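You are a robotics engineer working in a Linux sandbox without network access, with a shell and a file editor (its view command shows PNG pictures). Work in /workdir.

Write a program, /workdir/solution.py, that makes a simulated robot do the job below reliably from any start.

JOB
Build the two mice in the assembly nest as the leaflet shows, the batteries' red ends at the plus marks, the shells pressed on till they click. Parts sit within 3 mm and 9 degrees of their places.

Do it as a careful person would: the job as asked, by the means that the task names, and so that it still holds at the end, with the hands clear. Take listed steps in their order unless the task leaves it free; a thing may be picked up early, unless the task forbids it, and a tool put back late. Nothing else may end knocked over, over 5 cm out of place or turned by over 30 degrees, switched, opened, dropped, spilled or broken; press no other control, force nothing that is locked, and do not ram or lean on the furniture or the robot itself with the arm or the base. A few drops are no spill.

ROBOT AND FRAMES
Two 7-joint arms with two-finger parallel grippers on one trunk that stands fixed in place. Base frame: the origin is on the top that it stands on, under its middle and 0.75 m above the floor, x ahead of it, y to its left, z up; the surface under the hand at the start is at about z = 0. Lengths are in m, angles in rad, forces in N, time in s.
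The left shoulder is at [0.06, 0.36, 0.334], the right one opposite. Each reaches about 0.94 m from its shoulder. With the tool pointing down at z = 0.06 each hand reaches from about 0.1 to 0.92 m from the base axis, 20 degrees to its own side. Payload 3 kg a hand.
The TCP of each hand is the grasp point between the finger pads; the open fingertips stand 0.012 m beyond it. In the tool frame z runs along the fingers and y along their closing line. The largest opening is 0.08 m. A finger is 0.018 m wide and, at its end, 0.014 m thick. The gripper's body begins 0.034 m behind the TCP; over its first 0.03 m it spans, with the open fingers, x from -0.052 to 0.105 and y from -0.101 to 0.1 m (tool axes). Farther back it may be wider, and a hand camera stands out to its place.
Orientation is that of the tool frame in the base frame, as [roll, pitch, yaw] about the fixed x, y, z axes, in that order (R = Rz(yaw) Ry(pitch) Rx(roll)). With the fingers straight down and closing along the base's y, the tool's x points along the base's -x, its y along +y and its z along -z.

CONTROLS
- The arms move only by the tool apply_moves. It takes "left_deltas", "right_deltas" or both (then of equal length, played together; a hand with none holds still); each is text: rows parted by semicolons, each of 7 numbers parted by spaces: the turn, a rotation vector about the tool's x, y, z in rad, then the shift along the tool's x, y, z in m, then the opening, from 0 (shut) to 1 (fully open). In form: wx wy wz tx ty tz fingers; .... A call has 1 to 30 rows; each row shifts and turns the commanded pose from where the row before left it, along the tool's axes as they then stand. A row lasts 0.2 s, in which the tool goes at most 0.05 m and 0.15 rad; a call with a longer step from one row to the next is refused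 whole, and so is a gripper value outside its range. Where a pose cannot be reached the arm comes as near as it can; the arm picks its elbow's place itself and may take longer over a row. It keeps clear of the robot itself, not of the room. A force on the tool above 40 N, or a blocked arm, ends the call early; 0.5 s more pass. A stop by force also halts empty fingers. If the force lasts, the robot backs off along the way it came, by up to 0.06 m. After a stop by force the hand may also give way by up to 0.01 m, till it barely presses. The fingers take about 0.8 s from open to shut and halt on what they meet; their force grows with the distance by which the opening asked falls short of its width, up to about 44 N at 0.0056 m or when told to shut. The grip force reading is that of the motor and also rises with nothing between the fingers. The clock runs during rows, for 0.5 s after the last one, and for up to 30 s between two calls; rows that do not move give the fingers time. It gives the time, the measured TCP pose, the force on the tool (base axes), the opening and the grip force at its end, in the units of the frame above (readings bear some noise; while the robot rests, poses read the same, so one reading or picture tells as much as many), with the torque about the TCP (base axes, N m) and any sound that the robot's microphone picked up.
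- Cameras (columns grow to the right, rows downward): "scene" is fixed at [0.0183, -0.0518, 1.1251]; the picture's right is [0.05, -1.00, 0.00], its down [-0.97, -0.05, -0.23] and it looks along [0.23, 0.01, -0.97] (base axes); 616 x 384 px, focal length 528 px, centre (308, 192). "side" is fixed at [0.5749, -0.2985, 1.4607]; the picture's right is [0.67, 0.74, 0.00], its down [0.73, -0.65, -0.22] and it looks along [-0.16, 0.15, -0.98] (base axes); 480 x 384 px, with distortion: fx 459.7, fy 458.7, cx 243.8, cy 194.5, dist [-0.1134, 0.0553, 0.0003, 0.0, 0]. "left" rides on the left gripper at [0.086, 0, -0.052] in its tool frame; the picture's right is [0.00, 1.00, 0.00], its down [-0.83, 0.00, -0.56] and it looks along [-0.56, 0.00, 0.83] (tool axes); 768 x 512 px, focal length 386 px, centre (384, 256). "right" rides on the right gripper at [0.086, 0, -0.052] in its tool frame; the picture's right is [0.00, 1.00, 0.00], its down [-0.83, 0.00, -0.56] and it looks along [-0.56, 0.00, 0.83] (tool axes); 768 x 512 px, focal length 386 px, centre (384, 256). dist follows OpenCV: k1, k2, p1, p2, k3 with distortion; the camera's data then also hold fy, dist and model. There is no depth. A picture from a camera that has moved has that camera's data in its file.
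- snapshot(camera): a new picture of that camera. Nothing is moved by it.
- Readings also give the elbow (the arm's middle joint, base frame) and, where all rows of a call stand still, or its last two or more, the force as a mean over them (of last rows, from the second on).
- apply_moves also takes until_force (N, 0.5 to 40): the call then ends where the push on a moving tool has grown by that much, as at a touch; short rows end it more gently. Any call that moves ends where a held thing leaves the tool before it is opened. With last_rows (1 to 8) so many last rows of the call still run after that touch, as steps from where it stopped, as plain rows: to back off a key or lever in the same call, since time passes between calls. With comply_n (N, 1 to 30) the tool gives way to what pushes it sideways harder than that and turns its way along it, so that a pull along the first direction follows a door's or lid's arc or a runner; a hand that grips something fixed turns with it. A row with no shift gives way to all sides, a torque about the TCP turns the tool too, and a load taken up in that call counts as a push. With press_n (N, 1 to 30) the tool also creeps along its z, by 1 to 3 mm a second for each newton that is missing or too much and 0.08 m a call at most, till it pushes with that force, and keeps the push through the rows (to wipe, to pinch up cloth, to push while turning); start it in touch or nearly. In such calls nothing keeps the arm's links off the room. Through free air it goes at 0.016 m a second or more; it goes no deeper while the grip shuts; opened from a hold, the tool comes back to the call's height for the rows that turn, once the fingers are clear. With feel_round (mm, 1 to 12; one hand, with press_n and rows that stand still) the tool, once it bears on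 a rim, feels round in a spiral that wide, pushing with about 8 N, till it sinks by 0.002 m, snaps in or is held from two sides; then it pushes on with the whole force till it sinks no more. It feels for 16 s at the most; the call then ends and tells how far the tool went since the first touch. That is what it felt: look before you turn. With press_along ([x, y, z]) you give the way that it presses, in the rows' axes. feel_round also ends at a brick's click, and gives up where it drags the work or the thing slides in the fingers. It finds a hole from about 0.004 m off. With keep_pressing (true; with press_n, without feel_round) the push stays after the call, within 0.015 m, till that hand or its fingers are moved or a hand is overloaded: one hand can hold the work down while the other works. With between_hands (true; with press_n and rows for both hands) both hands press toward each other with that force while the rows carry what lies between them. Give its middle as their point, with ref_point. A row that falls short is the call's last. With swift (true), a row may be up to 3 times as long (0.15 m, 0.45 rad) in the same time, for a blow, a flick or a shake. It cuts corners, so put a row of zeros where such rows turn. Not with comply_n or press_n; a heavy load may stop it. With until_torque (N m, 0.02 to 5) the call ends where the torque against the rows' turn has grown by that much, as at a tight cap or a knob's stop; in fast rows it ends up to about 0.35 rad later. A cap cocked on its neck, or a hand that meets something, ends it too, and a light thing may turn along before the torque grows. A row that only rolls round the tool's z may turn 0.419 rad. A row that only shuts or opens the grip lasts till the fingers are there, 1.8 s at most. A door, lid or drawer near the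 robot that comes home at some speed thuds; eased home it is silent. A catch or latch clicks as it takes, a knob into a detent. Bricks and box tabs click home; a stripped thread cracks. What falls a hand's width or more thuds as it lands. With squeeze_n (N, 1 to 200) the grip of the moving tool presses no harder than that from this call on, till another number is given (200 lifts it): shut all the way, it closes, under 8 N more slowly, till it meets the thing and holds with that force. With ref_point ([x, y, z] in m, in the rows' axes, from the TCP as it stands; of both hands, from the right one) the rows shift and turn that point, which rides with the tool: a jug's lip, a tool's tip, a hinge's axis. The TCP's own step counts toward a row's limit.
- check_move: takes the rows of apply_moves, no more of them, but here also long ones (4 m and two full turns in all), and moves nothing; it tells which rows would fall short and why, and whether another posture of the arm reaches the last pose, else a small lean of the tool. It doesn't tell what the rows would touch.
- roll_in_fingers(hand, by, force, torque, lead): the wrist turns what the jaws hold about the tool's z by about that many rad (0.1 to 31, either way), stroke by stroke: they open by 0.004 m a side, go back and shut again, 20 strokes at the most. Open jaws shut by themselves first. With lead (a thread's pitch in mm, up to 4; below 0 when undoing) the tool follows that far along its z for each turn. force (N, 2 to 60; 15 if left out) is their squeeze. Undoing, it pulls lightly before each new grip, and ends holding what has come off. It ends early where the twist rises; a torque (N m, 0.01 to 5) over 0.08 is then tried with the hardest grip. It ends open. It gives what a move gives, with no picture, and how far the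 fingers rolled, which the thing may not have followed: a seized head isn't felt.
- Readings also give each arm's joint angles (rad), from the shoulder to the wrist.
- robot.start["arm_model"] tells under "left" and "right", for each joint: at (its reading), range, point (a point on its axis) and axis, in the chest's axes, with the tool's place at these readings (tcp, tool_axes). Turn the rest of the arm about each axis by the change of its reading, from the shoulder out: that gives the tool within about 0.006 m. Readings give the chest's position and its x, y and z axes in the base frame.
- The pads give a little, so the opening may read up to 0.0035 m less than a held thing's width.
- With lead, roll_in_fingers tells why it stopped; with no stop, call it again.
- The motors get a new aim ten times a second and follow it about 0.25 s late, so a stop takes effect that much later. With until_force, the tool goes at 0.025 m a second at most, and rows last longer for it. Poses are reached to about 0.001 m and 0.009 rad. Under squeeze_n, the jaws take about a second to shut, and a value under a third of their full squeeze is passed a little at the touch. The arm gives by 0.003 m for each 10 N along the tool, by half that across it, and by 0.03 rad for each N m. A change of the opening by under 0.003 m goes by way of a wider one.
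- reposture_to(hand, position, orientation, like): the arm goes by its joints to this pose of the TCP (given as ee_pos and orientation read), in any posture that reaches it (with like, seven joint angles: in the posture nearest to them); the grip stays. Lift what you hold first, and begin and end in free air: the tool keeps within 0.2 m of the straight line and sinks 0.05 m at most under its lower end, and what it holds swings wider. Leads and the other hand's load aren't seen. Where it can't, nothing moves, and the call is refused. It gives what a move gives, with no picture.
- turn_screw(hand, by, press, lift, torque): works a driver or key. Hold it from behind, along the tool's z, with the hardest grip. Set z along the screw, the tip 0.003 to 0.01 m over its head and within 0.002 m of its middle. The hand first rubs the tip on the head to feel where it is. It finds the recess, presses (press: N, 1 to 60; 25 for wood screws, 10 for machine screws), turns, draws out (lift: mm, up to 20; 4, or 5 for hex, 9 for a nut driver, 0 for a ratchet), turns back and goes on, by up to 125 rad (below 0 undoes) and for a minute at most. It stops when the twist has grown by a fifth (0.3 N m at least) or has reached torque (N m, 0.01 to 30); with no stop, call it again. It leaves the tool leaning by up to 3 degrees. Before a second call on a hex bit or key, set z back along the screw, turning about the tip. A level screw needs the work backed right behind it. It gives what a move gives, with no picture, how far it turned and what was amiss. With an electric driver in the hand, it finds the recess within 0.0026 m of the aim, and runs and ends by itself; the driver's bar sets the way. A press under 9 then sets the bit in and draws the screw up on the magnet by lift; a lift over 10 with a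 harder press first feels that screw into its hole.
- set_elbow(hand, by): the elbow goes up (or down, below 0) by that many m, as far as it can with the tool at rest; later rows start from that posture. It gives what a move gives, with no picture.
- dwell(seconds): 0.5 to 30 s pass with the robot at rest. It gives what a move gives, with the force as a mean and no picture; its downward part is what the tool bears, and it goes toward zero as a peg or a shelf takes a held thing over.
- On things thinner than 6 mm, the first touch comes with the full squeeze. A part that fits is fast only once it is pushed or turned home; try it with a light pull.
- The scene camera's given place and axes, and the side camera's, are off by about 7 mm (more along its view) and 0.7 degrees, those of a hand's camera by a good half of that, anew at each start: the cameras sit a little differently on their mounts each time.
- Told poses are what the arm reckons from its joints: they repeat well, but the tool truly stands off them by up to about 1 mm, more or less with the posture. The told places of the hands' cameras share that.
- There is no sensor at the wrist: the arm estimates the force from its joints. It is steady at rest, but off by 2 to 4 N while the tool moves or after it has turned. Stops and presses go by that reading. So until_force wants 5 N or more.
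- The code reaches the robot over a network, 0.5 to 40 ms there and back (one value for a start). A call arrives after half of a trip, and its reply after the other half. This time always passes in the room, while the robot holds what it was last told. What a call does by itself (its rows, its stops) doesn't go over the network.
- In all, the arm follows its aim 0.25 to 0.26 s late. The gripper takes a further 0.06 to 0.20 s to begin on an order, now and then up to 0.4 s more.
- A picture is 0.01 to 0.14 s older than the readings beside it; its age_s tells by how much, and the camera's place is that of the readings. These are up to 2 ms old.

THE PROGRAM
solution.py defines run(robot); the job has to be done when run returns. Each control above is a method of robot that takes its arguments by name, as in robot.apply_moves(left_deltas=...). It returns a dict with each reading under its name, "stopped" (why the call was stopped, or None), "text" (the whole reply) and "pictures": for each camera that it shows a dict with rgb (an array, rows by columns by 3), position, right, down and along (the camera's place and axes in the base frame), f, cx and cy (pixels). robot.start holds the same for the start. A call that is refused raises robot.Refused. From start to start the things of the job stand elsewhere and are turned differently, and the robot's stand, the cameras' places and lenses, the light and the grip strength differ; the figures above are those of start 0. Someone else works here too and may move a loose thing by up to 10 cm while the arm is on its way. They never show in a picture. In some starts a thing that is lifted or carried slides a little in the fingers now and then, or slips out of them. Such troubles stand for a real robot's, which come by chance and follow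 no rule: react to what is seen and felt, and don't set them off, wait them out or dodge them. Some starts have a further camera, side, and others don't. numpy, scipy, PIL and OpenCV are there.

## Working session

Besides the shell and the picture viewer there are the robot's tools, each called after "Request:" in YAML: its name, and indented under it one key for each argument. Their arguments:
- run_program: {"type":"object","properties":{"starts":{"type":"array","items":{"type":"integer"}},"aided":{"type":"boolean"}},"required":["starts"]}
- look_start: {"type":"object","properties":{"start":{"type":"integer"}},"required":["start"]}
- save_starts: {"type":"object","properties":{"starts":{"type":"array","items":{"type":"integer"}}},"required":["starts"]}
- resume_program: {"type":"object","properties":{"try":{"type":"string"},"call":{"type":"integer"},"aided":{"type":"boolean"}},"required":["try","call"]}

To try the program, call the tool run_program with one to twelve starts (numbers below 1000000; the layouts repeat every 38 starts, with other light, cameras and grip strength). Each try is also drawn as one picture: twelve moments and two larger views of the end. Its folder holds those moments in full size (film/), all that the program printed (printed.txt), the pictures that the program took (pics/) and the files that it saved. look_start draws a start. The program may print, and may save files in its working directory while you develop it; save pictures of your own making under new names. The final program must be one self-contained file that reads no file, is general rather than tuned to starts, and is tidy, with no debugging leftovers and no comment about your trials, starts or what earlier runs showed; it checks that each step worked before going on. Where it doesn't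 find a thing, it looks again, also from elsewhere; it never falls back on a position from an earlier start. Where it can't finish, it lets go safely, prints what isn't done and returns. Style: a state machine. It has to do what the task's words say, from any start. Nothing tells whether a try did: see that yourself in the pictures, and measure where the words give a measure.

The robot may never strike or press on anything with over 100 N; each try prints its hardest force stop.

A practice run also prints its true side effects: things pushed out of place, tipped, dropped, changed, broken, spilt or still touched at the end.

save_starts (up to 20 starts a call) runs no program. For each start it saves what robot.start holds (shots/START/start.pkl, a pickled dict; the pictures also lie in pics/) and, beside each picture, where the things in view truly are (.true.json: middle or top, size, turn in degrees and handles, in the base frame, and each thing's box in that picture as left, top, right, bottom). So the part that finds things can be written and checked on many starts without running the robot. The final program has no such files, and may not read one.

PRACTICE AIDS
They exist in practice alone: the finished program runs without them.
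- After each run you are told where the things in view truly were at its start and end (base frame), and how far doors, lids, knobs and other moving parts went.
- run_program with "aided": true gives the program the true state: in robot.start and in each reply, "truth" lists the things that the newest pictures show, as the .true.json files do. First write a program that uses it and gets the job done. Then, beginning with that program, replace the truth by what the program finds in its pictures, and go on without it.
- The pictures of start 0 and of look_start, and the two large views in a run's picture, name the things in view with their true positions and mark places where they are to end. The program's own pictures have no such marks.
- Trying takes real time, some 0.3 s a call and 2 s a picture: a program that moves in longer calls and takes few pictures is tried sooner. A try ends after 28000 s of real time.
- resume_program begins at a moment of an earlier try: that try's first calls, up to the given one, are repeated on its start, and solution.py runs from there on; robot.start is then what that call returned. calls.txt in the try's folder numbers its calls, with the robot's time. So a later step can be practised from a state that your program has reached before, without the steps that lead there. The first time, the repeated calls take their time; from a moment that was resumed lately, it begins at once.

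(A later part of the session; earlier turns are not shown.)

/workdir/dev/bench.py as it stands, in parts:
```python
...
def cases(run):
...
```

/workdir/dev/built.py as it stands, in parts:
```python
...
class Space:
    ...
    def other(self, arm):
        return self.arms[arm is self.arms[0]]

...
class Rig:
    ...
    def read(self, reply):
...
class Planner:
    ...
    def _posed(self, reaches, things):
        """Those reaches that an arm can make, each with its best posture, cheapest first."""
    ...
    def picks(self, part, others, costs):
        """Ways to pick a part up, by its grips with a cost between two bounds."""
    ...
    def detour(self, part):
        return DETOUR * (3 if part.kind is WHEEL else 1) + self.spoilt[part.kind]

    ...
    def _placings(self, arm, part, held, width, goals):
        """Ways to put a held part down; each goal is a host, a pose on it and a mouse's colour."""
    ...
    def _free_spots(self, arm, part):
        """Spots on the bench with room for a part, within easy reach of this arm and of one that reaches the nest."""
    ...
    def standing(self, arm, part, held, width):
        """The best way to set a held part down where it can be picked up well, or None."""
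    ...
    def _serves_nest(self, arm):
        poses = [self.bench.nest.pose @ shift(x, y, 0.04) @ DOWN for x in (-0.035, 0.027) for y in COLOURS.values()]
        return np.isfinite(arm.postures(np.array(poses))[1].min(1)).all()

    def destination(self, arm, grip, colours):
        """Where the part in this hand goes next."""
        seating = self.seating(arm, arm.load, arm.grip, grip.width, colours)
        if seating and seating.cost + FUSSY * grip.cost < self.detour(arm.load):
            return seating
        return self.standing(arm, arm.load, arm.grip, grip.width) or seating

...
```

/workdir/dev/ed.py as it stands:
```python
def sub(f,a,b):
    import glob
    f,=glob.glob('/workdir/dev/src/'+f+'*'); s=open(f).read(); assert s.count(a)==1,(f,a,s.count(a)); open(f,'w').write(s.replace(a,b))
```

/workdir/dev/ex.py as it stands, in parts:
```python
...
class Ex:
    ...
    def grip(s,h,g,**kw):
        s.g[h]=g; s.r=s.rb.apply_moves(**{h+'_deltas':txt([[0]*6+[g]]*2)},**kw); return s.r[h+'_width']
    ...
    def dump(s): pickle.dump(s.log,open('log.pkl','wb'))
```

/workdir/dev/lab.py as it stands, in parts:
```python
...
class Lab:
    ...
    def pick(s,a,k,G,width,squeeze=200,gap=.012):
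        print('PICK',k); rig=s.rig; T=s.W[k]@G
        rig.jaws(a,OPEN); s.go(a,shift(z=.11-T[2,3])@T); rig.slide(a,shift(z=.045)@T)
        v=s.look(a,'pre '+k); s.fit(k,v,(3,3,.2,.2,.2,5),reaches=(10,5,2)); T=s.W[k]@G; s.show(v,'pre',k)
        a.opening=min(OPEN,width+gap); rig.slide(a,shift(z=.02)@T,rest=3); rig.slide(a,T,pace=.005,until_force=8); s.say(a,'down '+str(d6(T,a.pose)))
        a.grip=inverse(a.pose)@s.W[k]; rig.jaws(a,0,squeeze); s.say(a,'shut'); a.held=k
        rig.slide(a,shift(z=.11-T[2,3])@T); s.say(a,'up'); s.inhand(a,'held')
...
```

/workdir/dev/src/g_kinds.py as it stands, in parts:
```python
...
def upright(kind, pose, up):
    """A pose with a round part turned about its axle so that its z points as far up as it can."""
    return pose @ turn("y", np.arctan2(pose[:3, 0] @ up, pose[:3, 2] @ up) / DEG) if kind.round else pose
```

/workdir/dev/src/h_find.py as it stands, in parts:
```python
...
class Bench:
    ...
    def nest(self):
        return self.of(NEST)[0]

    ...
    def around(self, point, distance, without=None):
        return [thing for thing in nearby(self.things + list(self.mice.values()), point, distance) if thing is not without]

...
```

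```bash
cd /workdir/dev/src; cat c_* h_*
```

```text
# ---------------------------------------------------------------- pictures and model fitting

TONES = np.array([(0.3, 0.59, 0.11), (-0.36, -0.7, 1.06), (0.9, -0.76, -0.14)], np.float32)  # brightness, two hues
SHADOW = 0.78   # the table's brightness close to a thing
GLOSS = 0.8     # how much of its hue a surface loses when seen at a grazing angle
UNSURE = 0.3    # a step in tone smaller than this may show either way round
HALO = 0.4      # by so many pixels blur and shadows may swell or shrink an outline
FAINT = 0.16    # the least step in tone that makes an edge


def tone(rgb):
    """Brightness and hue, each in units of its usual scatter."""
    tones = rgb @ TONES.T
    light, hue = tones[..., :1], tones[..., 1:]
    hue = hue / (np.hypot(hue[..., :1], hue[..., 1:]) + 0.5 * (light + 0.2))
    return np.concatenate([np.log(light + 0.1) / 0.3, hue / 0.17], axis=-1)


class View:
    """A white-balanced picture, the pose of its camera, and the fingers that stand in it."""

    def __init__(self, rgb, lens, pose, fingers):
        self.rgb, self.pose, self.fingers = rgb, pose, fingers
        self.focal, self.middle = lens[0], np.array(lens[1:]) - 0.5
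        self._evidence = {}

    def evidence(self, paint):
        """For each pixel, the chance that it shows this paint rather than a clearly different one."""
        if paint not in self._evidence:
            tones = tone(PAINT_COLOURS)
            rivals = [0] + [k for k in map(PAINT_NAMES.index, ("black", "white", "blue")) if np.linalg.norm(tones[k] - tones[paint]) > 1.3]
            self._evidence[paint] = self._nearness(paint) / (sum(map(self._nearness, [paint] + rivals)) + 0.03)
        return self._evidence[paint]

    def _tones(self):
        return cv2.split(tone(self.rgb))

    def _nearness(self, paint):
        spread = 1 + sum((plane - float(value)) ** 2 for plane, value in zip(self._tones, tone(PAINT_COLOURS[paint]))) / 4
        return 1 / (spread * spread * spread)

    def covered(self, scene):
        """The pixels that these meshes cover, and the picture's border."""
        mask = np.pad(np.zeros(np.array(self.rgb.shape[:2]) - 2, np.uint8), 1, constant_values=1)
        for mesh, pose in scene:
            for points in mesh.solids:
                local = apply(inverse(self.pose) @ pose, points)
                if local[:, 2].max() > 0.02:
                    local[:, 2] = np.maximum(local[:, 2], 0.02)
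                    cv2.fillConvexPoly(mask, cv2.convexHull(self.pixels(local).round().astype(np.int32)), 1)
        return cv2.dilate(mask, np.ones((3, 3))) > 0

    def pixels(self, local):
        return self.middle + self.focal * local[..., :2] / np.maximum(local[..., 2:], 1e-3)

    def project(self, points):
        return self.pixels(apply(inverse(self.pose), points))

    def inside(self, pixels, border=3):
        limit = np.array(self.rgb.shape[1::-1]) - 1 - border
        return ((pixels > border) & (pixels < limit)).all(-1)

    def rays(self, pixels):
        return np.c_[(pixels - self.middle) / self.focal, np.ones(len(pixels))]

    def on_level(self, pixels, z):
        """Where the rays through these pixels meet the level z."""
        rays = self.rays(pixels) @ self.pose[:3, :3].T
        return self.pose[:3, 3] + rays * (z - self.pose[2, 3]) / np.minimum(rays[:, 2:], -1e-3)

    def cast(self, pixels, scene):
        """Depth, shaded colour, paint and scene index of what each pixel should show (index -1: the table)."""
        count = len(pixels)
        depth, owner = np.full(count, np.inf), np.full(count, -1)
        colour, paint = np.full((count, 3), SHADOW), np.zeros(count, int)
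        u, v = pixels.astype(np.float32).T
        rays = self.rays(pixels)
        for index, (mesh, pose) in enumerate(scene):
            relative = inverse(self.pose) @ pose
            local = apply(relative, mesh.points)
            normals = mesh.normals @ relative[:3, :3].T
            offset = (normals * local[mesh.faces[:, 0]]).sum(1)
            corners = self.pixels(local)[mesh.faces]
            low, high = corners.min(1).astype(np.float32), corners.max(1).astype(np.float32)
            faces = np.flatnonzero((offset < 0) & (local[mesh.faces, 2].min(1) > 0.01)
                                   & (high > pixels.min(0, initial=1e9)).all(1) & (low < pixels.max(0, initial=-1e9)).all(1))
            if not len(faces):
                continue
            low, high = low[faces], high[faces]
            near = np.flatnonzero(((pixels > low.min(0)) & (pixels < high.max(0))).all(1))
            nu, nv = u[near, None], v[near, None]
            ray, face = np.nonzero((nu >= low[:, 0]) & (nu <= high[:, 0]) & (nv >= low[:, 1]) & (nv <= high[:, 1]))
            ray, face = near[ray], faces[face]
            spokes = corners[face] - pixels[ray, None]
            ahead = np.roll(spokes, -1, axis=1)
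            hit = (spokes[..., 0] * ahead[..., 1] <= spokes[..., 1] * ahead[..., 0]).all(1)
            ray, face = ray[hit], face[hit]
            z = offset[face] / np.minimum((normals[face] * rays[ray]).sum(1), -1e-9)
            order = np.argsort(-z)
            order = order[z[order] < depth[ray[order]]]
            ray, face = ray[order], face[order]
            depth[ray], owner[ray], paint[ray] = z[order], index, mesh.paint[face]
            shaded = PAINT_COLOURS[mesh.paint[face]] * (0.66 + 0.34 * mesh.normals[face] @ pose[2, :3])[:, None]
            sheen = GLOSS * (1 + dot(normals[face], unit(rays[ray])))[:, None] ** 3     # at a grazing angle it mirrors the table
            colour[ray] = shaded + sheen * (shaded.mean(1, keepdims=True) - shaded)
        return depth, colour, paint, owner


def sample(image, pixels):
    """Bilinear samples at an array of pixels of any shape."""
    flat = pixels.reshape(-1, 2).astype(np.float32)
    grid = np.pad(flat, ((0, 512 - len(flat) % 512), (0, 0))).reshape(-1, 512, 2)
    values = cv2.remap(image, grid, None, cv2.INTER_LINEAR, borderMode=cv2.BORDER_REPLICATE)
    return values.reshape(-1, *image.shape[2:])[:len(flat)].reshape(pixels.shape[:-1] + image.shape[2:])


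def contrast(a, b):
    """The step in brightness and hue from colour a to colour b, in proportion to their brightness."""
    return (b - a) @ TONES.T / ((a + b) @ TONES[:1].T / 2 + 0.2)


class Edges:
    """Points on a mesh's visible edges, and how well the picture shows each edge at offsets across it."""

    def __init__(self, view, mesh, pose, others, reach):
        relative = inverse(view.pose) @ pose
        local = apply(relative, mesh.points)
        facing = dot(mesh.normals @ relative[:3, :3].T, local[mesh.faces[:, 0]]) < 0
        one, other = facing[mesh.flanks]
        edges = mesh.edges[((one != other) | (mesh.crease & one)) & (local[mesh.edges, 2].min(1) > 0.01)]
        span = np.diff(view.pixels(local)[edges], axis=1)[:, 0]
        length = np.linalg.norm(span, axis=1)
        ends = np.cumsum(length)
        spacing = max(1.5, length.sum() / 900)
        along = np.arange(spacing / 2, length.sum(), spacing)
        which = np.searchsorted(ends, along)
        share = 1 - (ends[which] - along) / length[which]
        spots = (local[edges[which]] * np.c_[1 - share, share][..., None]).sum(1)
        inside = view.inside(view.pixels(spots))
        spots, across = spots[inside], unit(span[which[inside]][:, ::-1] * (1, -1))
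        keep, step, doubt, outward = self._expect(view, spots, across, [(mesh, pose)] + others)
        spots, across, step, self.outward = spots[keep], across[keep], step[keep], outward[keep]
        self.pixels, self.points = view.pixels(spots), apply(view.pose, spots)
        self.worth = np.minimum(np.linalg.norm(step, axis=1), 0.5) * spacing
        flat = across * view.focal / spots[:, 2:]
        self.slopes = np.c_[flat, -dot(flat, spots[:, :2]) / spots[:, 2]] @ view.pose[:3, :3].T  # pixels across per metre
        self.offsets, self.strength = self._scan(view, across, step, doubt[keep], reach)

    @staticmethod
    def _expect(view, spots, across, scene):
        """Which spots are in sight, the step in tone across each, and how much a reversed step should count, and the way out of the mesh."""
        probes = view.pixels(spots) + np.array([0, -0.9, 0.9])[:, None, None] * across
        depth, colour, paint, owner = (values.reshape(3, len(spots), *values.shape[1:])
                                       for values in view.cast(probes.reshape(-1, 2), scene))
        step, doubt = contrast(colour[1], colour[2]), np.where(paint[1] == paint[2], 0.6, 0.15)
        doubt[np.linalg.norm(step, axis=1) < UNSURE] = 0.8
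        faint = np.linalg.norm(step, axis=1) < FAINT
        step[faint], doubt[faint] = (FAINT, 0, 0), 1
        outline = (owner[1] != owner[2]) | (np.abs(np.minimum(depth[1], 9) - np.minimum(depth[2], 9)) > 3 * MM)
        own = (owner[1:] == 0) & (paint[1:] > 0)
        return (depth[0] > spots[:, 2] - 0.4 * MM) & own.any(0) & (outline | ~faint), step, doubt, 1.0 * own[0] - own[1]

    def _scan(self, view, across, step, doubt, reach):
        """Cameras blur hue more than brightness, so steps in hue are taken over a longer stretch."""
        offsets = np.arange(-reach - 3, reach + 3.1, 0.5)
        lines = self.pixels[:, None] + offsets[:, None] * across[:, None]
        sideways = 0.7 * across[:, None, ::-1] * (1, -1)
        profile = (sample(view.rgb, lines + sideways) + sample(view.rgb, lines - sideways)) / 2 @ TONES.T
        at = {k: profile[:, 5 + k:len(offsets) - 5 + k] for k in range(-5, 6)}
        seen = (at[5] + at[3] - at[-3] - at[-5]) * 0.55
        seen[..., 0] = (at[2] + at[1] - at[-1] - at[-2])[..., 0] * 0.6
        score = dot(seen, unit(step)[:, None])
        trust = np.where(score > 0, 1, doubt[:, None]) * np.abs(score / (np.linalg.norm(seen, axis=-1) + 1e-6)) ** 3
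        before, here, after = np.abs([score[:, :-2], score[:, 1:-1], score[:, 2:]])
        peak = (here > before) & (here >= after)
        size = here / (at[0][:, 1:-1, 0] + 0.2) / (0.45 * np.linalg.norm(step, axis=1)[:, None])
        return (offsets[6:-6] + peak * 0.25 * (before - after) / np.minimum(before + after - 2 * here, -1e-9),
                peak * trust[:, 1:-1] * np.minimum(size, 1) ** 2)


def nearest_edges(offsets, strength, moved_by, width):
    """For edge points moved by so many pixels: the way to the best edge in the picture, and its weight."""
    errors = offsets - moved_by[:, None]
    weights = strength / (1 + (errors / width) ** 2) ** 2
    best = np.arange(len(errors)), weights.argmax(1)
    return errors[best], weights[best]


def best_step(rows, strength, worth, stiffness, drift, reach):
    """The step that lays most edge points on edges, out of many random ones; rows turn a step into pixels."""
    width = max(reach / 5, 0.8)
    shifts = np.arange(-int(4 * width), int(4 * width) + 1)
    soft = ndimage.grey_dilation(np.log(strength + 1e-6), structure=-np.log(1 + (shifts[None] / 2 / width) ** 2), mode="nearest")
    soft = np.pad(np.exp(soft) * worth[:, None] * width / 8, ((0, 0), (1, 1))).astype(np.float32)
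    scatter = np.linalg.cholesky(np.linalg.inv(np.diag(stiffness) + rows.T @ rows / len(rows) / (reach / 2.5) ** 2)).T
    random, best = np.random.default_rng(0), np.zeros((1, 7))
    for scale in (1, 0.5, 0.3, 0.15):
        steps = np.vstack([best, random.choice(best, 40 * reach) + scale * random.normal(size=(40 * reach, 7)) @ scatter])
        cells = np.clip((steps @ rows.T + reach) * 2 + 1.5, 0, soft.shape[1] - 1).astype(int)
        gain = soft[np.arange(len(rows)), cells].sum(1) - (steps + drift) ** 2 @ stiffness / 2
        best = steps[np.argsort(-gain)[:10]]
    return best[0]


def fit(mesh, pose, views, others, slack, reaches=(8, 3, 2), axes=np.eye(3), home=None):
    """Move a mesh until its edges lie on those in the views; gives its pose and the share of its edges that show.

    slack holds the expected errors of home (the given pose by default): three shifts in mm and three turns
    in degrees about the mesh's middle, along the axes. Each round looks so many pixels to either side.
    """
    home = pose if home is None else home
    stiffness = 1 / np.r_[np.array(slack) * np.repeat([MM, DEG], 3), HALO] ** 2
    for reach in reaches:
        found = [Edges(view, mesh, pose, others + view.fingers, reach) for view in views]
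        points, slopes, outward, worth, offsets, strength = (np.concatenate([getattr(edges, name) for edges in found]) for name in (
            "points", "slopes", "outward", "worth", "offsets", "strength"))
        if len(points) < 10:
            return pose, 0.0
        centre = apply(pose, mesh.centre)
        rows = np.c_[slopes @ axes, np.cross(points - centre, slopes) @ axes, outward]
        drift = np.r_[(centre - apply(home, mesh.centre)) @ axes, step_of(pose @ inverse(home))[3:] @ axes, 0]
        step = best_step(rows, strength, worth, stiffness, drift, reach) if reach > 2 else np.zeros(7)
        for width in np.array([2, 1.4, 1, 1]) * max(reach / 5, 0.8):
            errors, weights = nearest_edges(offsets, strength, rows @ step, width)
            weights *= worth / 4 / width
            normal = np.diag(stiffness) + rows.T @ (rows * weights[:, None])
            step = step + np.linalg.solve(normal, rows.T @ (weights * errors) - stiffness * (drift + step))
        pose = about(centre, pose_of((step[:6].reshape(2, 3) @ axes.T).ravel())) @ pose
    return pose, nearest_edges(offsets, strength, rows @ step, 2.0)[1] @ worth / worth.sum()
# ---------------------------------------------------------------- finding things

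@functools.cache
def pattern(mesh, rest):
    """Spots that a mesh shows from above, as (paint, weight, spots): the most telling paint first, a ring round it last."""
    lying = resting(mesh, rest)
    points = apply(lying, mesh.points)
    low, high = points.min(0), points.max(0)
    step = np.sqrt(np.prod((high - low)[:2])) / 30
    rim = min(2 * MM + 0.25 * high[2], 0.015)
    grid = np.stack(np.meshgrid(*(np.arange(a - rim - 3 * step, b + rim + 3 * step, step) for a, b in zip(low, high[:2]))), -1)
    above = View(None, (1e4, 0.5, 0.5), shift(z=10) @ turn("x", 180), [])
    pixels = above.project(level(grid.reshape(-1, 2), 0))
    depth, _, paint, owner = above.cast(pixels, [(mesh, lying)])
    inside = (owner == 0) & (paint > 0)
    away = ndimage.distance_transform_edt(~inside.reshape(grid.shape[:2])).ravel() * step
    spots = apply(above.pose, above.rays(pixels) * np.where(inside, depth, 10 - min(high[2] / 2, 0.01))[:, None])
    paints, counts = np.unique(paint[inside], return_counts=True)
    shares = np.sqrt(counts) / np.sqrt(counts).sum()
    telling = counts * np.linalg.norm(tone(PAINT_COLOURS[paints]) - tone(PAINT_COLOURS[0]), axis=1) ** 2
    groups = [(paints[k], shares[k], inside & (paint == paints[k])) for k in np.argsort(-telling)]
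    groups.append((groups[0][0], -0.6, (away > rim) & (away < rim + 2 * step)))
    random = np.random.default_rng(0)
    return [(paint, weight, apply(inverse(lying), random.permutation(spots[chosen])[:int(50 * abs(weight)) + 2]))
            for paint, weight, chosen in groups]


def resting(mesh, rest):
    """The pose of a mesh that is turned over by rest and lies on the level z = 0, its middle over the origin."""
    turned = turn(*rest) @ shift(*-mesh.centre)
    return shift(z=-apply(turned, mesh.points)[:, 2].min()) @ turned


def likeness(view, mesh, pose, rest=FLAT):
    """How well the colours in a view fit a mesh at a pose."""
    means = [sample(view.evidence(paint), view.project(apply(pose, spots))).mean() for paint, _, spots in pattern(mesh, rest)]
    return weigh(means, mesh, rest)


def weigh(means, mesh, rest):
    """One score from the evidence for each part of a pattern; without its most telling paint it is nothing."""
    return np.minimum(2 * means[0], 1) * sum(mean * np.float32(weight) for mean, (_, weight, _) in zip(means, pattern(mesh, rest)))


class Search:
    """A search for things in a few views, in which some known things are blanked out."""

    def __init__(self, views, blanked, supports):
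        self.views = [(view, view.covered(view.fingers + scene_of(blanked))) for view in views]
        self.others, self.supports = blanked + supports, supports

    def _plan(self, paint, origin, cell, shape):
        """The evidence for a paint on a level grid; near views count most."""
        total, weight = np.full(shape, 1e-7, np.float32), np.full(shape, 1e-6, np.float32)
        x, y = (origin[k] + cell * np.arange(shape[k], dtype=np.float32) for k in (0, 1))
        for view, covered in self.views:
            local = inverse(view.pose)[:3] @ np.array([(0, cell, 0, 0), (cell, 0, 0, 0), (*origin, 1)]).T
            lens = np.array([(view.focal, 0, view.middle[0]), (0, view.focal, view.middle[1]), (0, 0, 1)])
            free, evidence = (cv2.warpPerspective(image, lens @ local, shape[::-1], flags=cv2.INTER_LINEAR | cv2.WARP_INVERSE_MAP)
                              for image in ((~covered).astype(np.float32), view.evidence(paint)))
            ahead = local[2, 0] * np.arange(shape[1]) + local[2, 1] * np.arange(shape[0])[:, None] + local[2, 2] > 0
            place = view.pose[:3, 3].tolist()
            worth = (free > 0.99) * ahead * (0.1 / ((x[:, None] - place[0]) ** 2 + (y - place[1]) ** 2 + place[2] ** 2)) ** 5
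            total, weight = total + worth * evidence, weight + worth
        return (total / weight).astype(np.float32)

    def _seeds(self, kind, rest, area, count):
        """Poses within an area (two corners) at which the colours suggest a kind of thing, best first."""
        mesh, lying = kind.mesh, resting(kind.mesh, rest)
        size = np.ptp(apply(lying, mesh.points), axis=0)[:2].min()
        cell = np.clip(size / 14, 2 * MM, 6 * MM)
        low, border = np.array(area[0]), int((mesh.radius + 0.03) / cell)
        rows, columns = ((area[1] - low) / cell).astype(int) + 1
        shape = rows + 2 * border, columns + 2 * border
        plan = functools.cache(lambda paint, z: self._plan(paint, (*(low - border * cell), z * 2 * cell), cell, shape))

        def mean(paint, spots):
            cells = (spots / (cell, cell, 2 * cell)).round().astype(int) + (border, border, 0)
            return sum(plan(paint, z)[i:i + rows, j:j + columns] for i, j, z in cells) / len(cells)

        turned = [turn("z", yaw) @ lying for yaw in kind.yaws]
        scores = np.array([weigh([mean(paint, apply(pose, spots)) for paint, _, spots in pattern(mesh, rest)], mesh, rest)
                           for pose in turned])
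        seeds, reach, least = [], int(0.7 * size / cell) + 1, max(0.12, 0.45 * scores.max())
        for _ in range(count):
            _, i, j = np.unravel_index(scores.argmax(), scores.shape)
            if scores[:, i, j].max() < least:
                break
            window = scores[:, max(i - reach, 0):i + reach + 1, max(j - reach, 0):j + reach + 1]
            enough = 0.75 * window.max()
            while window.max() > enough:
                which, k, m = np.unravel_index(window.argmax(), window.shape)
                seeds.append(shift(*(low + cell * np.array([max(i - reach, 0) + k, max(j - reach, 0) + m]))) @ turned[which])
                window[np.cos((np.array(kind.yaws) - kind.yaws[which]) * DEG) > 0.6] = 0
            window[:] = 0
        return seeds

    def _clearest(self, mesh, rest, pose):
        """The close views that show all of a thing, or else the nearest that does, or else those that show most of it."""
        spots = apply(pose, np.vstack([spots for _, weight, spots in pattern(mesh, rest) if weight > 0]))
        shares, distances = {}, {view: np.linalg.norm(view.pose[:3, 3] - spots.mean(0)) for view, _ in self.views}
        for view, covered in self.views:
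            pixels = view.project(spots)
            column, row = pixels[view.inside(pixels)].astype(int).T
            shares[view] = (~covered[row, column]).sum() / len(spots)
        whole = sorted((view for view in shares if shares[view] > 0.9), key=distances.get)
        most = [view for view in sorted(shares, key=shares.get, reverse=True)[:2] if shares[view] > 0.15]
        return [view for view in whole if distances[view] < 0.25] or whole[:1] or most

    def settle(self, kind, pose):
        """The thing that the views show at about this pose."""
        mesh, centre = kind.mesh, apply(pose, kind.mesh.centre)
        rest = kind.rest_at(pose)
        others, views = nearby(self.others, centre, mesh.radius), self._clearest(mesh, rest, pose)
        if not views:
            return Thing(mesh, pose, kind)
        toward = views[0].pose[:3, 3] - centre
        reach = int(np.clip((0.003 + mesh.radius / 8) * views[0].focal / np.linalg.norm(toward), 5, 18))

        def attempt(seed, rise, tilt):
            found, score = fit(mesh, seed, views, scene_of(others), (8, 8, rise, tilt, tilt, 10), (reach, 4, 2))
            return Thing(mesh, upright(kind, found, UP), kind, score + max(likeness(view, mesh, found, rest) for view in views))

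        best = attempt(pose, 0.35, 0.4) if rest is FLAT else attempt(pose, 1, 5)
        if self.supports and not (kind is WHEEL and rest is FLAT) and clearance(centre[None], mesh.radius, others) < 0:
            ways = range(0, 360, 60) if 0.3 < best.score < 1.25 else ()
            for seed in [best.pose] + [about(centre, turn("z", way) @ turn("y", 18) @ turn("z", -way)) @ pose for way in ways]:
                leaning = attempt(shift(*toward * 0.005 / toward[2]) @ seed, 6, 8)
                best = leaning if leaning.score > best.score + 0.03 else best
        return best

    def candidates(self, kind, rests, area):
        """Things of a kind that may lie in an area, each with its score."""
        for rest in rests:
            for pose in self._seeds(kind, rest, area, kind.seeds):
                yield self.settle(kind, shift(z=height_of(self.supports, apply(pose, kind.mesh.centre))) @ pose)


def overlap(a, b):
    """Whether the middle of either thing lies over the other."""
    def over(one, other):
        spot = apply(inverse(other.pose), np.r_[one.centre[:2], other.centre[2]])
        return (np.abs(spot - other.mesh.centre) < (other.mesh.high - other.mesh.low) / 2 + 2 * MM).all()
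    return over(a, b) or over(b, a)


def coincides(thing, others):
    return any(np.linalg.norm(thing.centre - other.centre) < thing.mesh.radius / 2 for other in others)


def lies_over(upper, lower):
    outlines = [cv2.convexHull((thing.points[:, :2] / MM).astype(np.float32)) for thing in (upper, lower)]
    return cv2.intersectConvexConvex(*outlines)[0] > 3


def scene_of(things):
    return [(thing.mesh, thing.pose) for thing in things]


def nearby(things, point, distance):
    return [thing for thing in things if np.linalg.norm(thing.centre - point) < thing.mesh.radius + distance + 0.03]


def height_of(things, point):
    """How high the things reach at a point."""
    above = View(None, (1e4, 0.5, 0.5), shift(*point[:2], 1) @ turn("x", 180), [])
    depth = above.cast(np.array([(0.0, 0.0), (40, 40), (-40, -40)]), scene_of(things))[0]
    return max(1 - np.median(depth), 0)


class Bench:
    """What is known to lie on the bench."""

    def __init__(self, space):
        self.space = space
        self.things = []
        self.mice = {}              # by colour: the base in the nest, with all that is built on it
        self.built = []             # the parts that are in the mice
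        self.ghosts = []            # things that a closer look didn't bear out
        self.upset = set()          # kinds that have fallen or been moved, and may lie anyhow

    def of(self, *kinds):
        return [thing for thing in self.things if thing.kind in kinds]

    @property
    def nest(self):
        return self.of(NEST)[0]

    @property
    def parts(self):
        return [thing for thing in self.things if thing.kind.grips]

    def around(self, point, distance, without=None):
        return [thing for thing in nearby(self.things + list(self.mice.values()), point, distance) if thing is not without]

    def missing(self):
        wanted = Counter({kind: kind.count for tier in SEARCH_ORDER for kind in tier})
        return wanted - Counter(thing.kind for thing in self.things + self.built)

    def area(self, kind):
        """The corners of the area where a kind of thing may lie."""
        if kind is NEST:
            return np.array([(0.05, -0.6), (0.5, 0.5)])
        x, y = self.nest.pose[:2, 3]
        if kind is LEAFLET:
            return np.array([(x + 0.19, y - 0.1), (x + 0.3, y + 0.11)])
        return np.array([(-0.06, y - 0.62), (0.71, y + 0.6)] if kind in self.upset else [(-0.02, y - 0.54), (0.68, y + 0.495)])

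    def scan(self, views, stale=(), window=(-np.inf, np.inf)):
        """Look within a window (two corners) for all that is missing, and afresh for the stale things; gives what was found."""
        self.things = [thing for thing in self.things if thing not in stale]
        known = len(self.things)
        for tier in SEARCH_ORDER:
            wanted, found = self.missing(), []
            for kind in tier:
                if wanted[kind] and (kind is NEST or self.of(NEST)):
                    hints = [thing.pose for thing in stale if thing.kind is kind]
                    found += self._candidates(kind, views, np.clip(self.area(kind), *window), hints)
            taken = [thing for thing in self.built if thing.kind in tier]
            for thing in sorted((thing for thing in found if not coincides(thing, taken)), key=lambda thing: -thing.score):
                if thing.score > thing.kind.least and wanted[thing.kind] > 0 and not any(overlap(thing, other) for other in self.of(*tier)):
                    self.things.append(thing)
                    wanted[thing.kind] -= 1
        return self.things[known:]

    def _candidates(self, kind, views, area, hints):
        mice = list(self.mice.values())
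        supports = self.of(NEST, HOLDER) + mice if kind.perches or kind is WHEEL or kind in self.upset else []
        if kind not in self.upset:
            supports = [thing for thing in supports if thing not in mice]
        search = Search(views, [thing for thing in self.space.stands + self.things + mice if thing not in supports], supports)
        guesses = [holder.pose @ CRADLE for holder in self.of(HOLDER)] if kind is WHEEL else []
        rests = () if kind in (WHEEL, LEAFLET) else kind.rests
        if kind is LEAFLET:     # its print hides its colour, so its whole area is tried
            guesses = [shift(*spot) for spot in itertools.product(*map(np.arange, *area, (0.025, 0.025)))]
        if kind in self.upset:
            guesses += [mouse.pose @ kind.seat for mouse in mice if kind not in BASES.values()]
            rests = kind.rests + kind.falls
        found = [search.settle(kind, pose) for pose in guesses] + list(search.candidates(kind, rests, area))
        ghosts = [ghost for ghost in self.ghosts if ghost.kind is kind]
        found = [search.settle(kind, pose) for pose in hints] + [thing for thing in found if not coincides(thing, ghosts)]
        if kind is RECEIVER:    # the cap of a lying one looks like a standing one, and its plug much like the table
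            lying = [thing for thing in found if kind.rest_at(thing.pose) is not FLAT and thing.score > kind.least]
            return [thing for thing in found
                    if thing in lying or not any(overlap(thing, other) and other.score > thing.score - 0.38 for other in lying)]
        return found
```

```bash
cd /workdir/dev; cat src/b_*; cat t_plan.py off.py both.sh ed.py build.py
```

```text
# ---------------------------------------------------------------- the things of the job
# Each is drawn standing on z = 0 (round ones about their middle), with x toward the mouse's wheel end.

LENGTH, BREADTH, TAPER = 53.15, 28.65, 0.041    # the half sizes of a mouse's outline, and how it narrows


def mouse_outline(inset):
    angles = (np.arange(48) + 0.5) * np.pi / 24
    ring = np.c_[np.cos(angles), np.sin(angles)]
    ring /= (np.abs(ring) ** 3).sum(1, keepdims=True) ** (1 / 3)
    return ring * (LENGTH - inset, BREADTH - inset) * np.c_[np.ones(48), 1 - TAPER * ring[:, 0]]


def fork(x, y, bottom, notch, paint):
    solids = box(x, y, 10, 3.4, bottom, notch, paint)
    for side in (-1, 1):
        solids += loft([level(oblong(x + side * (10 - wide) / 2, y, wide, 3.4), notch + up)
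                        for wide, up in ((3.25, 0), (3.25, 2), (1.5, 4))], paint)
    return solids


def base_mesh(paint):
    solids = loft([level(mouse_outline(inset), z) for inset, z in ((1.4, 0), (0, 5.7), (0.1, 6), (3, 6), (3, 8))], paint)
    solids += loft([level(oblong(-35, 0, *size), z) for size, z in (
        ((10.9, 18.4), 8), ((10.9, 18.4), 15), ((5.15, 12.65), 15), ((5.15, 12.65), 8.1))], [paint, paint, "hole"])
    solids += box(31.4, 0, 2.9, 23.8, 8, 10.3, paint) + lathe(8, 0, [(4, 8), (4, 9.15)], "lens")
    solids += box(-14, 9.05, 2.1, 4.8, 8, 8.1, "hole")
    for side in (-1, 1):
        solids += lathe(6, side * 11.5, [(3.5, 8), (3.5, 10.5), (1.6, 10.5), (1.6, 13.9), (0.6, 16)], paint, 10)
        solids += box(-16, side * 23.85, 6, 0.6, 8, 16.2, paint)
        for end in (-1, 1):
            solids += loft([level(oblong(-16 + end * (7.1 + cut), side * 16.5, 2.9 - 2 * cut, 3), z)
                            for cut, z in ((0, 8), (0, 12.4), (0.85, 14.4))], paint)
    return Mesh(solids)


def board_mesh():
    solids = box(0, 0, 40.8, 35.7, 0, 1.4, "green") + box(-12, 0, 10.8, 9.9, 1.4, 4.2, "black")
    for side in (-1, 1):
        solids += box(12.9, side * 14.45, 12.5, 5.6, 1.4, 7.6, "black")
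        solids += box(15.2, side * 14.45, 1.6, 2.9, 7.6, 8.8, "cream")
        solids += fork(7.95, side * 5.6, 1.4, 13, "cream")
        for pad in range(3):
            solids += box(-5.75 + 4 * pad, side * 12.6, 1.65, 3.3, 1.4, 2.2, "gold")
    return Mesh(solids)


def wheel_mesh():
    solids = lathe(0, 0, [(9, -3.4), (10.7, -2.3), (10.7, 2.3), (9, 3.4)], "tyre", 24)
    for ends in ((-8.55, -3.4), (3.4, 8.55)):
        solids += lathe(0, 0, [(1.6, z) for z in ends], "cream", 10)
    return Mesh(moved(solids, turn("x", 90)))


def battery_mesh():
    """Its red end points along -y."""
    profile = [(4.7, -21.85), (5.12, -21.1), (5.12, 9.3), (5.12, 20.7), (4.7, 21.4), (1.7, 21.4), (1.7, 22.4)]
    return Mesh(moved(lathe(0, 0, profile, ["plate", "cell", "red", "plate", "plate", "plate"], 20), turn("x", 90)))


def receiver_mesh():
    def ring(inset, z):
        x, y = 3.76 - inset, 7.8 - inset
        half = np.array([(x, 0.7 - y), (x, y - 0.7), (x - 0.7, y), (0.7 - x, y)])
        return level(np.vstack([half, -half]), z)
    cap = loft([ring(0.5, 11.4), ring(0, 12), ring(0, 17.6), ring(0.5, 18.2)], "black")
    return Mesh(cap + box(0, 0, 4.4, 11.9, 0, 11.4, "steel"))


def shell_mesh(paint, end):
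    """The button shell (end 1) or the battery cover (end -1), drawn about the middle of the whole mouse."""
    def height(x, y):
        u = x / LENGTH
        out = (abs(u) ** 3 + np.abs(y / BREADTH / (1 - TAPER * u)) ** 3) ** (1 / 3)
        return 7 + (23.4 - 2.35 * u - 4.9 * u * u) * np.maximum(1 - out ** 2.29, 0) ** 0.369

    def half_width(x):
        return BREADTH * (1 - TAPER * x / LENGTH) * (1 - abs(x / LENGTH) ** 3) ** (1 / 3)

    def flank(x, slot):
        """One side of a cross-section, from the rim up to a slot of this half width."""
        y = slot + (half_width(x) - slot) * np.array([1, 1, 0.993, 0.972, 0.935, 0.88, 0.8, 0.69, 0.55, 0.38, 0.2, 0])
        return np.c_[np.full(len(y), x), y, np.r_[0, 7, height(x, y[2:])]]

    def wall(sections):
        rings = [np.vstack([section, section[::-1] * (0.97, 0.945, 0.947)]) for section in sections]
        return loft([(rings[0] + rings[0][::-1]) / 2] + rings, paint, capped=False)

    if end < 0:
        flanks = [flank(-x, 0) for x in (0.3, 8, 16, 23, 29, 35, 40, 44.2, 47.3, 49.7, 51.5, 52.5, 53, LENGTH - 1e-9)]
        return Mesh(wall([np.vstack([side * (1, -1, 1), side[-2::-1]]) for side in flanks]))
    places = (1.7, 9, 16.1, 18.2, 25, 31.5, 38.3, 40.4, 44.2, 47.3, 49.7, 51.5, 52.5, 53.08)
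    flanks = [flank(x, 4.47 if 18 < x < 39 else 0.55) for x in places]
    return Mesh(wall(flanks) + wall([side[::-1] * (1, -1, 1) for side in flanks]) + box(4.2, 0, 5, 19.5, 26.5, 28.5, paint))


def nest_mesh():
    solids = loft([level(oblong(0, 0, 159.8 - cut, 229.6 - cut), z) for cut, z in ((0, 0), (0, 7), (2, 8))], "plate")
    for y in (-55, 55):
        solids += box(0, y, 91.8, 31.7, 8, 19.6, "black")
        for x, out in itertools.product((45.8, -45.6), (-1, 1)):
            solids += lathe(x, y + out * (25 if x > 0 else 26.5), [(3.9, 8), (3.9, 24.6), (1.8, 27.8)], "cream", 10)
    return Mesh(solids)


def holder_mesh():
    return Mesh(box(0, 0, 80, 170, 0, 11.8, "slate") + fork(0, 5.3, 11.8, 24.1, "hole") + fork(0, -5.3, 11.8, 24.1, "hole"))


def leaflet_mesh():
    """A card that leans away from the robot, on a prop."""
    top = level(oblong(38, 0, 1, 420), 265)
    return Mesh(loft([level(oblong(-96, 0, 1, 420), 0), top], "paper")
                + loft([level(oblong(1, 0, 191, 420), 0), top + (1.5, 0, 0)], "table"))


def plinth_mesh():
    def outline(side, rear):
        return np.vstack([np.roll(circle(0, 0, 72), 2, axis=0)[:5], [(5, side), (-rear, 0.7 * side), (-rear, -0.7 * side), (5, -side)]])
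    return Mesh(prism(outline(98, 155), 0, 18, "white") + prism(outline(74, 135), 0, 100, "white")
                + lathe(0, 0, [(70, 100), (60, 150), (60, 330)], "white", 12))


def berth_mesh():
    """The space round a plinth that the robot won't let a hand into."""
    outline = np.vstack([np.roll(circle(0, 0, 102, 32), 8, axis=0)[:17], [(-165, 90), (-165, -90)]])
    return Mesh(loft([level(outline * 0.88, 0), level(outline, 30), level(outline, 330)], "white"))


def post_mesh():
    return Mesh(lathe(0, 0, [(56, 0), (56, 75)], "black", 12) + box(-25, 0, 200, 62, 70, 108, "black")
                + lathe(0, 0, [(26, 100), (26, 400)], "black", 8) + lathe(0, 0, [(26, 400), (26, 1200)], "black", 8))


PAD_EDGE = np.array([(-8.65, -5.35), (-8.55, 8.5), (-7.75, 10.6), (-5, 12), (5, 12), (7.75, 10.6), (8.55, 8.5), (8.65, -5.35)])


@functools.lru_cache(maxsize=64)
def fingers_mesh(opening):
    """Both fingers in the tool's frame, for an opening in mm."""
    finger = loft([np.c_[PAD_EDGE[:, 0], np.full(8, y), PAD_EDGE[:, 1]] for y in (-0.1, 9.45, 14.35)], ["rubber", "finger"])
    finger += loft([level(oblong(0, y, wide, 7.7), z)
                    for y, wide, z in ((21.05, 21.1, -45), (21.05, 21.1, -22.35), (12, 17.2, -5.35))], "finger")
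    finger = moved(finger, shift(y=opening / 2))
    return Mesh(finger + moved(finger, turn("z", 180)))
"""dry run of the planner on found layouts"""
from off import *
def gi(p,kind): return kind.grips.index(p.grip)
def dry(n):
    rig,b=found(n); P=Planner(rig.space,b); out=[]; t0=time.time()
    for a in rig.arms: a.joints=a.rest
    def move(part,colours,depth=0):
        for _ in range(7):
            o=P.burden(part)
            if o: out.append('burden'); move(o,(),depth+1); continue
            pick=P.fetch(part,colours)
            if not pick:
                o=P.remedy(part,colours) if depth<2 else None
                if isinstance(o,Reach): out.append('SHOVE %s %s gap%.0f tilt%.0f c%.1f'%(part.kind.name,(o.push[:2,3]*1e3).round(),o.gap*1e3,180-lean(o.pose)/DEG,o.cost)); part.pose=o.push@part.pose; continue
                if not o: raise Setback('STUCK %s at %s'%(part.kind.name,part.centre.round(3)))
                out.append('blocker'); move(o,(),depth+1); continue
            a=pick.arm; a.load=part; a.grip=pick.grip.held; d=P.destination(a,pick.grip,colours); a.load=None
            nm=''.join(w[:3] for w in part.kind.name.split())
            if pick.grip.cost>2.4 or pick.cost>11 or os.environ.get('V'): out.append('%s%s:%s g%.1f c%.1f'%('' if d.colour else '~',nm,a.name[0],pick.grip.cost,pick.cost))
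            part.pose=d.place if d.host is None else d.host.pose@d.place
            if d.colour:
                b.things.remove(part); b.built.append(part); P.spoilt.clear()
                if d.colour in b.mice: m=b.mice[d.colour]; m.mesh=m.mesh.joined(part.mesh,d.place)
                else: b.mice[d.colour]=part
                return d.colour
            P.spoilt[part.kind]+=3
            if not colours: return
        raise Setback('LOOP '+part.kind.name)
    try:
        for p in [p for p in b.parts if lies_over(p,b.nest) and p.kind not in BASES.values()]: out.append('nest'); move(p,())
        for step in STEPS:
            pend=list(COLOURS)
            while pend:
                C=[(p,[c for c in pend if step[c] is p.kind]) for p in b.of(*[step[c] for c in pend])]
                C=[(f.cost if (f:=P.fetch(p,c)) else 99,p,c) for p,c in C]; _,p,c=min(C,key=lambda t:t[0])
                pend.remove(move(p,c))
    except Setback as e: out.append(str(e))
    print(n,'%.0fs'%(time.time()-t0),' '.join(out),flush=True)
if __name__=='__main__':
    for n in map(int,sys.argv[1:]): dry(n)
"""offline access to surveys"""
import mods,pickle,os,cv2,time,sys,numpy as np
S=mods.load_src(os.environ.get('UPTO','z')); globals().update({k:v for k,v in S.__dict__.items() if not k.startswith('__')})
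from common import tile,label,load,survey,save
from dbg import d6,draw,TN,bind
bind(S)
np.set_printoptions(suppress=True,linewidth=200,precision=2)
class Replay:
    Refused=KeyError
    def __init__(s,n): s.start,s.log=survey(n); s.k=0
    def snapshot(s,camera): s.k+=1; return s.log[s.k-1]
NOM=np.eye(4); NOM[:3,:3]=Rotation.from_matrix(np.array([[0,-.828,-.5607],[1,0,0],[0,-.5607,.828]])).as_matrix(); NOM[:3,3]=[.086,0,-.052]
def truths(n):
    st,log=survey(n); T={}
    for r in [st]+log:
        for t in r['truth']:
            if 'centre' in t: T[(t['name'],tuple(t['centre']))]=t
    return list(T.values())
def prep(n):
    rb=Replay(n); rig=Rig(rb); V=[]
    for a in rig.arms: a.mount=NOM
    for r in rb.log:
        (k,p),=r['pictures'].items(); a=rig.arms[k=='right']; a.pose=camera_pose(p)@inverse(NOM); a.width=.08
        was=a.sighted; V.append(rig.look(a))
        if not a.sighted: print('CAL failed',n,k)
    return rig,V
KD={k.name:k for tier in SEARCH_ORDER for k in tier}
def found(n):
    rig=Rig(Replay(n)); b=Bench(rig.space); b.things=[Thing(KD[k].mesh,p,KD[k],s) for k,p,s in pickle.load(open(f'/workdir/survey/found{n}.pkl','rb'))]
    rig.space.lay_out(b.nest,b.of(LEAFLET)[0]); return rig,b
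#!/bin/bash
# usage: both.sh script args... : runs halves in parallel
export OMP_NUM_THREADS=1 OPENBLAS_NUM_THREADS=1; s=$1; shift; A=("$@"); h=$(( (${#A[@]}+1)/2 ))
python $s "${A[@]:0:$h}" > /tmp/a.txt 2>&1 & python $s "${A[@]:$h}" > /tmp/b.txt 2>&1; wait; cat /tmp/a.txt /tmp/b.txt
def sub(f,a,b):
    import glob
    f,=glob.glob('/workdir/dev/src/'+f+'*'); s=open(f).read(); assert s.count(a)==1,(f,a,s.count(a)); open(f,'w').write(s.replace(a,b))
"""python build.py [dev] : writes /workdir/solution.py (plain), or the logging wrapper round dev/built.py"""
import glob,sys
HEAD='''"""Builds two mice in the assembly nest, as the leaflet shows.

Both hand cameras find the parts by fitting drawn models to their pictures. A state machine (Job) then takes the
leaflet's steps in order: it looks at a part, grips it, measures it in the fingers, lines it up, lowers it by feel
and checks that it sits. Parts that lie in the way or awkwardly are first set down on a free spot.
"""
'''
src=HEAD+'\n\n\n'.join(open(f).read().strip('\n') for f in sorted(glob.glob('/workdir/dev/src/*.py')))+'\n'
open('/workdir/dev/built.py','w').write(src)
open('/workdir/solution.py','w').write("import sys; sys.path.insert(0,'/workdir/dev')\nfrom trace_run import run\n" if sys.argv[1:] else src)
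```

```bash
cd /workdir/dev; cat > /tmp/e1.py <<'EOF'
from ed import sub
sub('i_','''    def _posed(self, reaches, things):
        """Those reaches that an arm can make, each with its best posture, cheapest first."""''','''    def _posed(self, reaches, things, start=None):
        """Those reaches that an arm can make, each with its best posture, cheapest first; a load is brought from the posture start."""''')
sub('i_','''            cost = np.where(smooth, strain.max(1), np.inf)
''','''            writhing = 0 if start is None else np.abs(joints[:, 0] - start) @ WRITHING
            cost = np.where(smooth, strain.max(1) + writhing, np.inf)
''')
sub('i_','''SHOVE = 0.065 ''','''WRITHING = np.array([0.1, 0.1, 0.5, 0.1, 1, 0.3, 0.05])     # the cost of turning each joint by 1 rad with a load
SHOVE = 0.065 ''')
sub('i_','''    def _placings(self, arm, part, held, width, goals):
        """Ways to put a held part down; each goal is a host, a pose on it and a mouse's colour."""
        kind, reaches = part.kind, []
        held = upright(kind, held, -UP)
''','''    def _placings(self, pick, part, held, goals):
        """Ways to put down a part that is held at this pose in the fingers; each goal is a host, a pose on it and a mouse's colour."""
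        arm, width, kind, reaches = pick.arm, pick.grip.width, part.kind, []
        held = upright(kind, held, -UP)
''')
sub('i_','''        return self._posed(reaches, self.bench.around(self.bench.nest.centre, 1, part))

    def seating(self, arm, part, held, width, colours):''','''        return self._posed(reaches, self.bench.around(self.bench.nest.centre, 1, part), pick.joints)

    def seating(self, pick, part, held, colours):''')
sub('i_','next(iter(self._placings(arm, part, held, width, goals)), None)','next(iter(self._placings(pick, part, held, goals)), None)')
sub('i_','def standing(self, arm, part, held, width):','def standing(self, pick, part, held):')
sub('i_','for reach in self._placings(arm, part, held, width, goals):','for reach in self._placings(pick, part, held, goals):')
sub('i_','spots = list(self._free_spots(arm, part))','spots = list(self._free_spots(pick.arm, part))')
sub('i_','for reach in self._placings(arm, part, held, width, goals)[:3]:','for reach in self._placings(pick, part, held, goals)[:3]:')
sub('i_','''                    picks = self.picks(after, self.bench.around(after.centre, 0.2, part), (0, SURE))
                    if any(self._serves_nest(pick.arm) for pick in picks):''','''                    anew = self.picks(after, self.bench.around(after.centre, 0.2, part), (0, SURE))
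                    if any(self._serves_nest(other.arm) for other in anew):''')
sub('i_','seating = self.seating(pick.arm, part, pick.grip.held, pick.grip.width, colours)','seating = self.seating(pick, part, pick.grip.held, colours)')
sub('i_','if direct or self.standing(pick.arm, part, pick.grip.held, pick.grip.width):','if direct or self.standing(pick, part, pick.grip.held):')
sub('i_','''    def destination(self, arm, grip, colours):
        """Where the part in this hand goes next."""
        seating = self.seating(arm, arm.load, arm.grip, grip.width, colours)
        if seating and seating.cost + FUSSY * grip.cost < self.detour(arm.load):
            return seating
        return self.standing(arm, arm.load, arm.grip, grip.width) or seating''','''    def destination(self, pick, colours):
        """Where the part goes next that was picked up in this way."""
        part, held = pick.arm.load, pick.arm.grip
        seating = self.seating(pick, part, held, colours)
        if seating and seating.cost + FUSSY * pick.grip.cost < self.detour(part):
            return seating
        return self.standing(pick, part, held) or seating''')
sub('j_','self.planner.destination(self.arm, self.pick.grip, [] if doubtful else self.colours)','self.planner.destination(replace(self.pick, joints=self.arm.joints), [] if doubtful else self.colours)')
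sub('j_','self.planner.standing(arm, arm.load, arm.grip, arm.width)','self.planner.standing(self.pick, arm.load, arm.grip)')
EOF
python /tmp/e1.py
python - <<'EOF'
s=open('/workdir/dev/t_plan.py').read()
s=s.replace("d=P.destination(a,pick.grip,colours); a.load=None","d=P.destination(pick,colours); a.load=None\n            cases.append((n,a.name,pick.joints,d.joints,a.grip,part.kind.name,pick.grip.width,d.colour,pick.cost))")
s=s.replace("out=[]; t0","out=[]; cases=[]; t0").replace("    print(n,'%.0fs'","    os.makedirs('/workdir/cases',exist_ok=True); pickle.dump(cases,open(f'/workdir/cases/{n}.pkl','wb'))\n    print(n,'%.0fs'")
open('/workdir/dev/t_plan.py','w').write(s)
EOF
time ./both.sh t_plan.py $(seq 0 37)
```

```text
Traceback (most recent call last):
  File "/workdir/dev/t_plan.py", line 42, in <module>
    for n in map(int,sys.argv[1:]): dry(n)
                                    ~~~^^^
  File "/workdir/dev/t_plan.py", line 31, in dry
    for p in [p for p in b.parts if lies_over(p,b.nest) and p.kind not in BASES.values()]: out.append('nest'); move(p,())
                                                                                                               ~~~~^^^^^^
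  File "/workdir/dev/t_plan.py", line 17, in move
    a=pick.arm; a.load=part; a.grip=pick.grip.held; d=P.destination(pick,colours); a.load=None
                                                      ~~~~~~~~~~~~~^^^^^^^^^^^^^^
TypeError: Planner.destination() missing 1 required positional argument: 'colours'
Traceback (most recent call last):
  File "/workdir/dev/t_plan.py", line 42, in <module>
    for n in map(int,sys.argv[1:]): dry(n)
                                    ~~~^^^
  File "/workdir/dev/t_plan.py", line 37, in dry
    pend.remove(move(p,c))
                ~~~~^^^^^
  File "/workdir/dev/t_plan.py", line 17, in move
    a=pick.arm; a.load=part; a.grip=pick.grip.held; d=P.destination(pick,colours); a.load=None
                                                      ~~~~~~~~~~~~~^^^^^^^^^^^^^^
TypeError: Planner.destination() missing 1 required positional argument: 'colours'Traceback (most recent call last):
  File "/tmp/e1.py", line 1, in <module>
    from ed import sub
ModuleNotFoundError: No module named 'ed'

real	0m1.119s
user	0m1.900s
sys	0m0.143s
```

```bash
cd /workdir/dev; export PYTHONPATH=/workdir/dev; python /tmp/e1.py && time ./both.sh t_plan.py $(seq 0 37)
```

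```text
Traceback (most recent call last):
  File "/workdir/dev/t_plan.py", line 2, in <module>
    from off import *
  File "/workdir/dev/off.py", line 2, in <module>
    import mods,pickle,os,cv2,time,sys,numpy as np
ModuleNotFoundError: No module named 'cv2'
Traceback (most recent call last):
  File "/workdir/dev/t_plan.py", line 2, in <module>
    from off import *
  File "/workdir/dev/off.py", line 2, in <module>
    import mods,pickle,os,cv2,time,sys,numpy as np
ModuleNotFoundError: No module named 'cv2'
real	0m0.065s
user	0m0.074s
sys	0m0.035s
```

```bash
cd /workdir/dev; echo $PYTHONPATH; time ./both.sh t_plan.py $(seq 0 37)
```

```text
0 7s nest
1 6s nest
2 5s 
3 5s nest
4 6s nest
5 8s 
6 3s nest nest
7 5s nest
8 6s 
9 12s blocker SHOVE receiver [-61.  22.] gap0 tilt16 c2.2
10 13s blocker ~bat:l g3.6 c11.6
11 4s nest
12 5s nest
13 6s nest
14 5s nest
15 5s nest
16 7s 
17 7s nest nest ~whibutshe:r g3.5 c11.9 SHOVE blue button shell [-50. -42.] gap0 tilt39 c4.7
18 6s nest
19 6s 
20 12s whe:r g1.1 c14.5 ~bat:r g6.3 c14.8
21 9s nest ~bat:l g5.6 c13.7
22 7s nest
23 5s 
24 4s 
25 5s nest nest
26 6s nest
27 7s nest nest whe:r g2.0 c19.9
28 9s nest ~whibas:l g2.7 c9.2 ~whibutshe:r g4.1 c11.5
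29 9s nest ~bat:r g3.0 c10.7
30 7s ~rec:r g4.2 c13.4
31 5s nest nest
32 13s nest ~blubutshe:l g2.4 c10.8 ~blubatcov:l g4.3 c11.6
33 13s nest blocker STUCK battery at [0.44 0.04 0.01]
34 5s 
35 7s nest
36 8s ~bat:l g2.6 c9.7
37 9s nest ~whibatcov:r g4.1 c11.5
real	2m28.723s
user	4m15.409s
sys	0m3.728s
```

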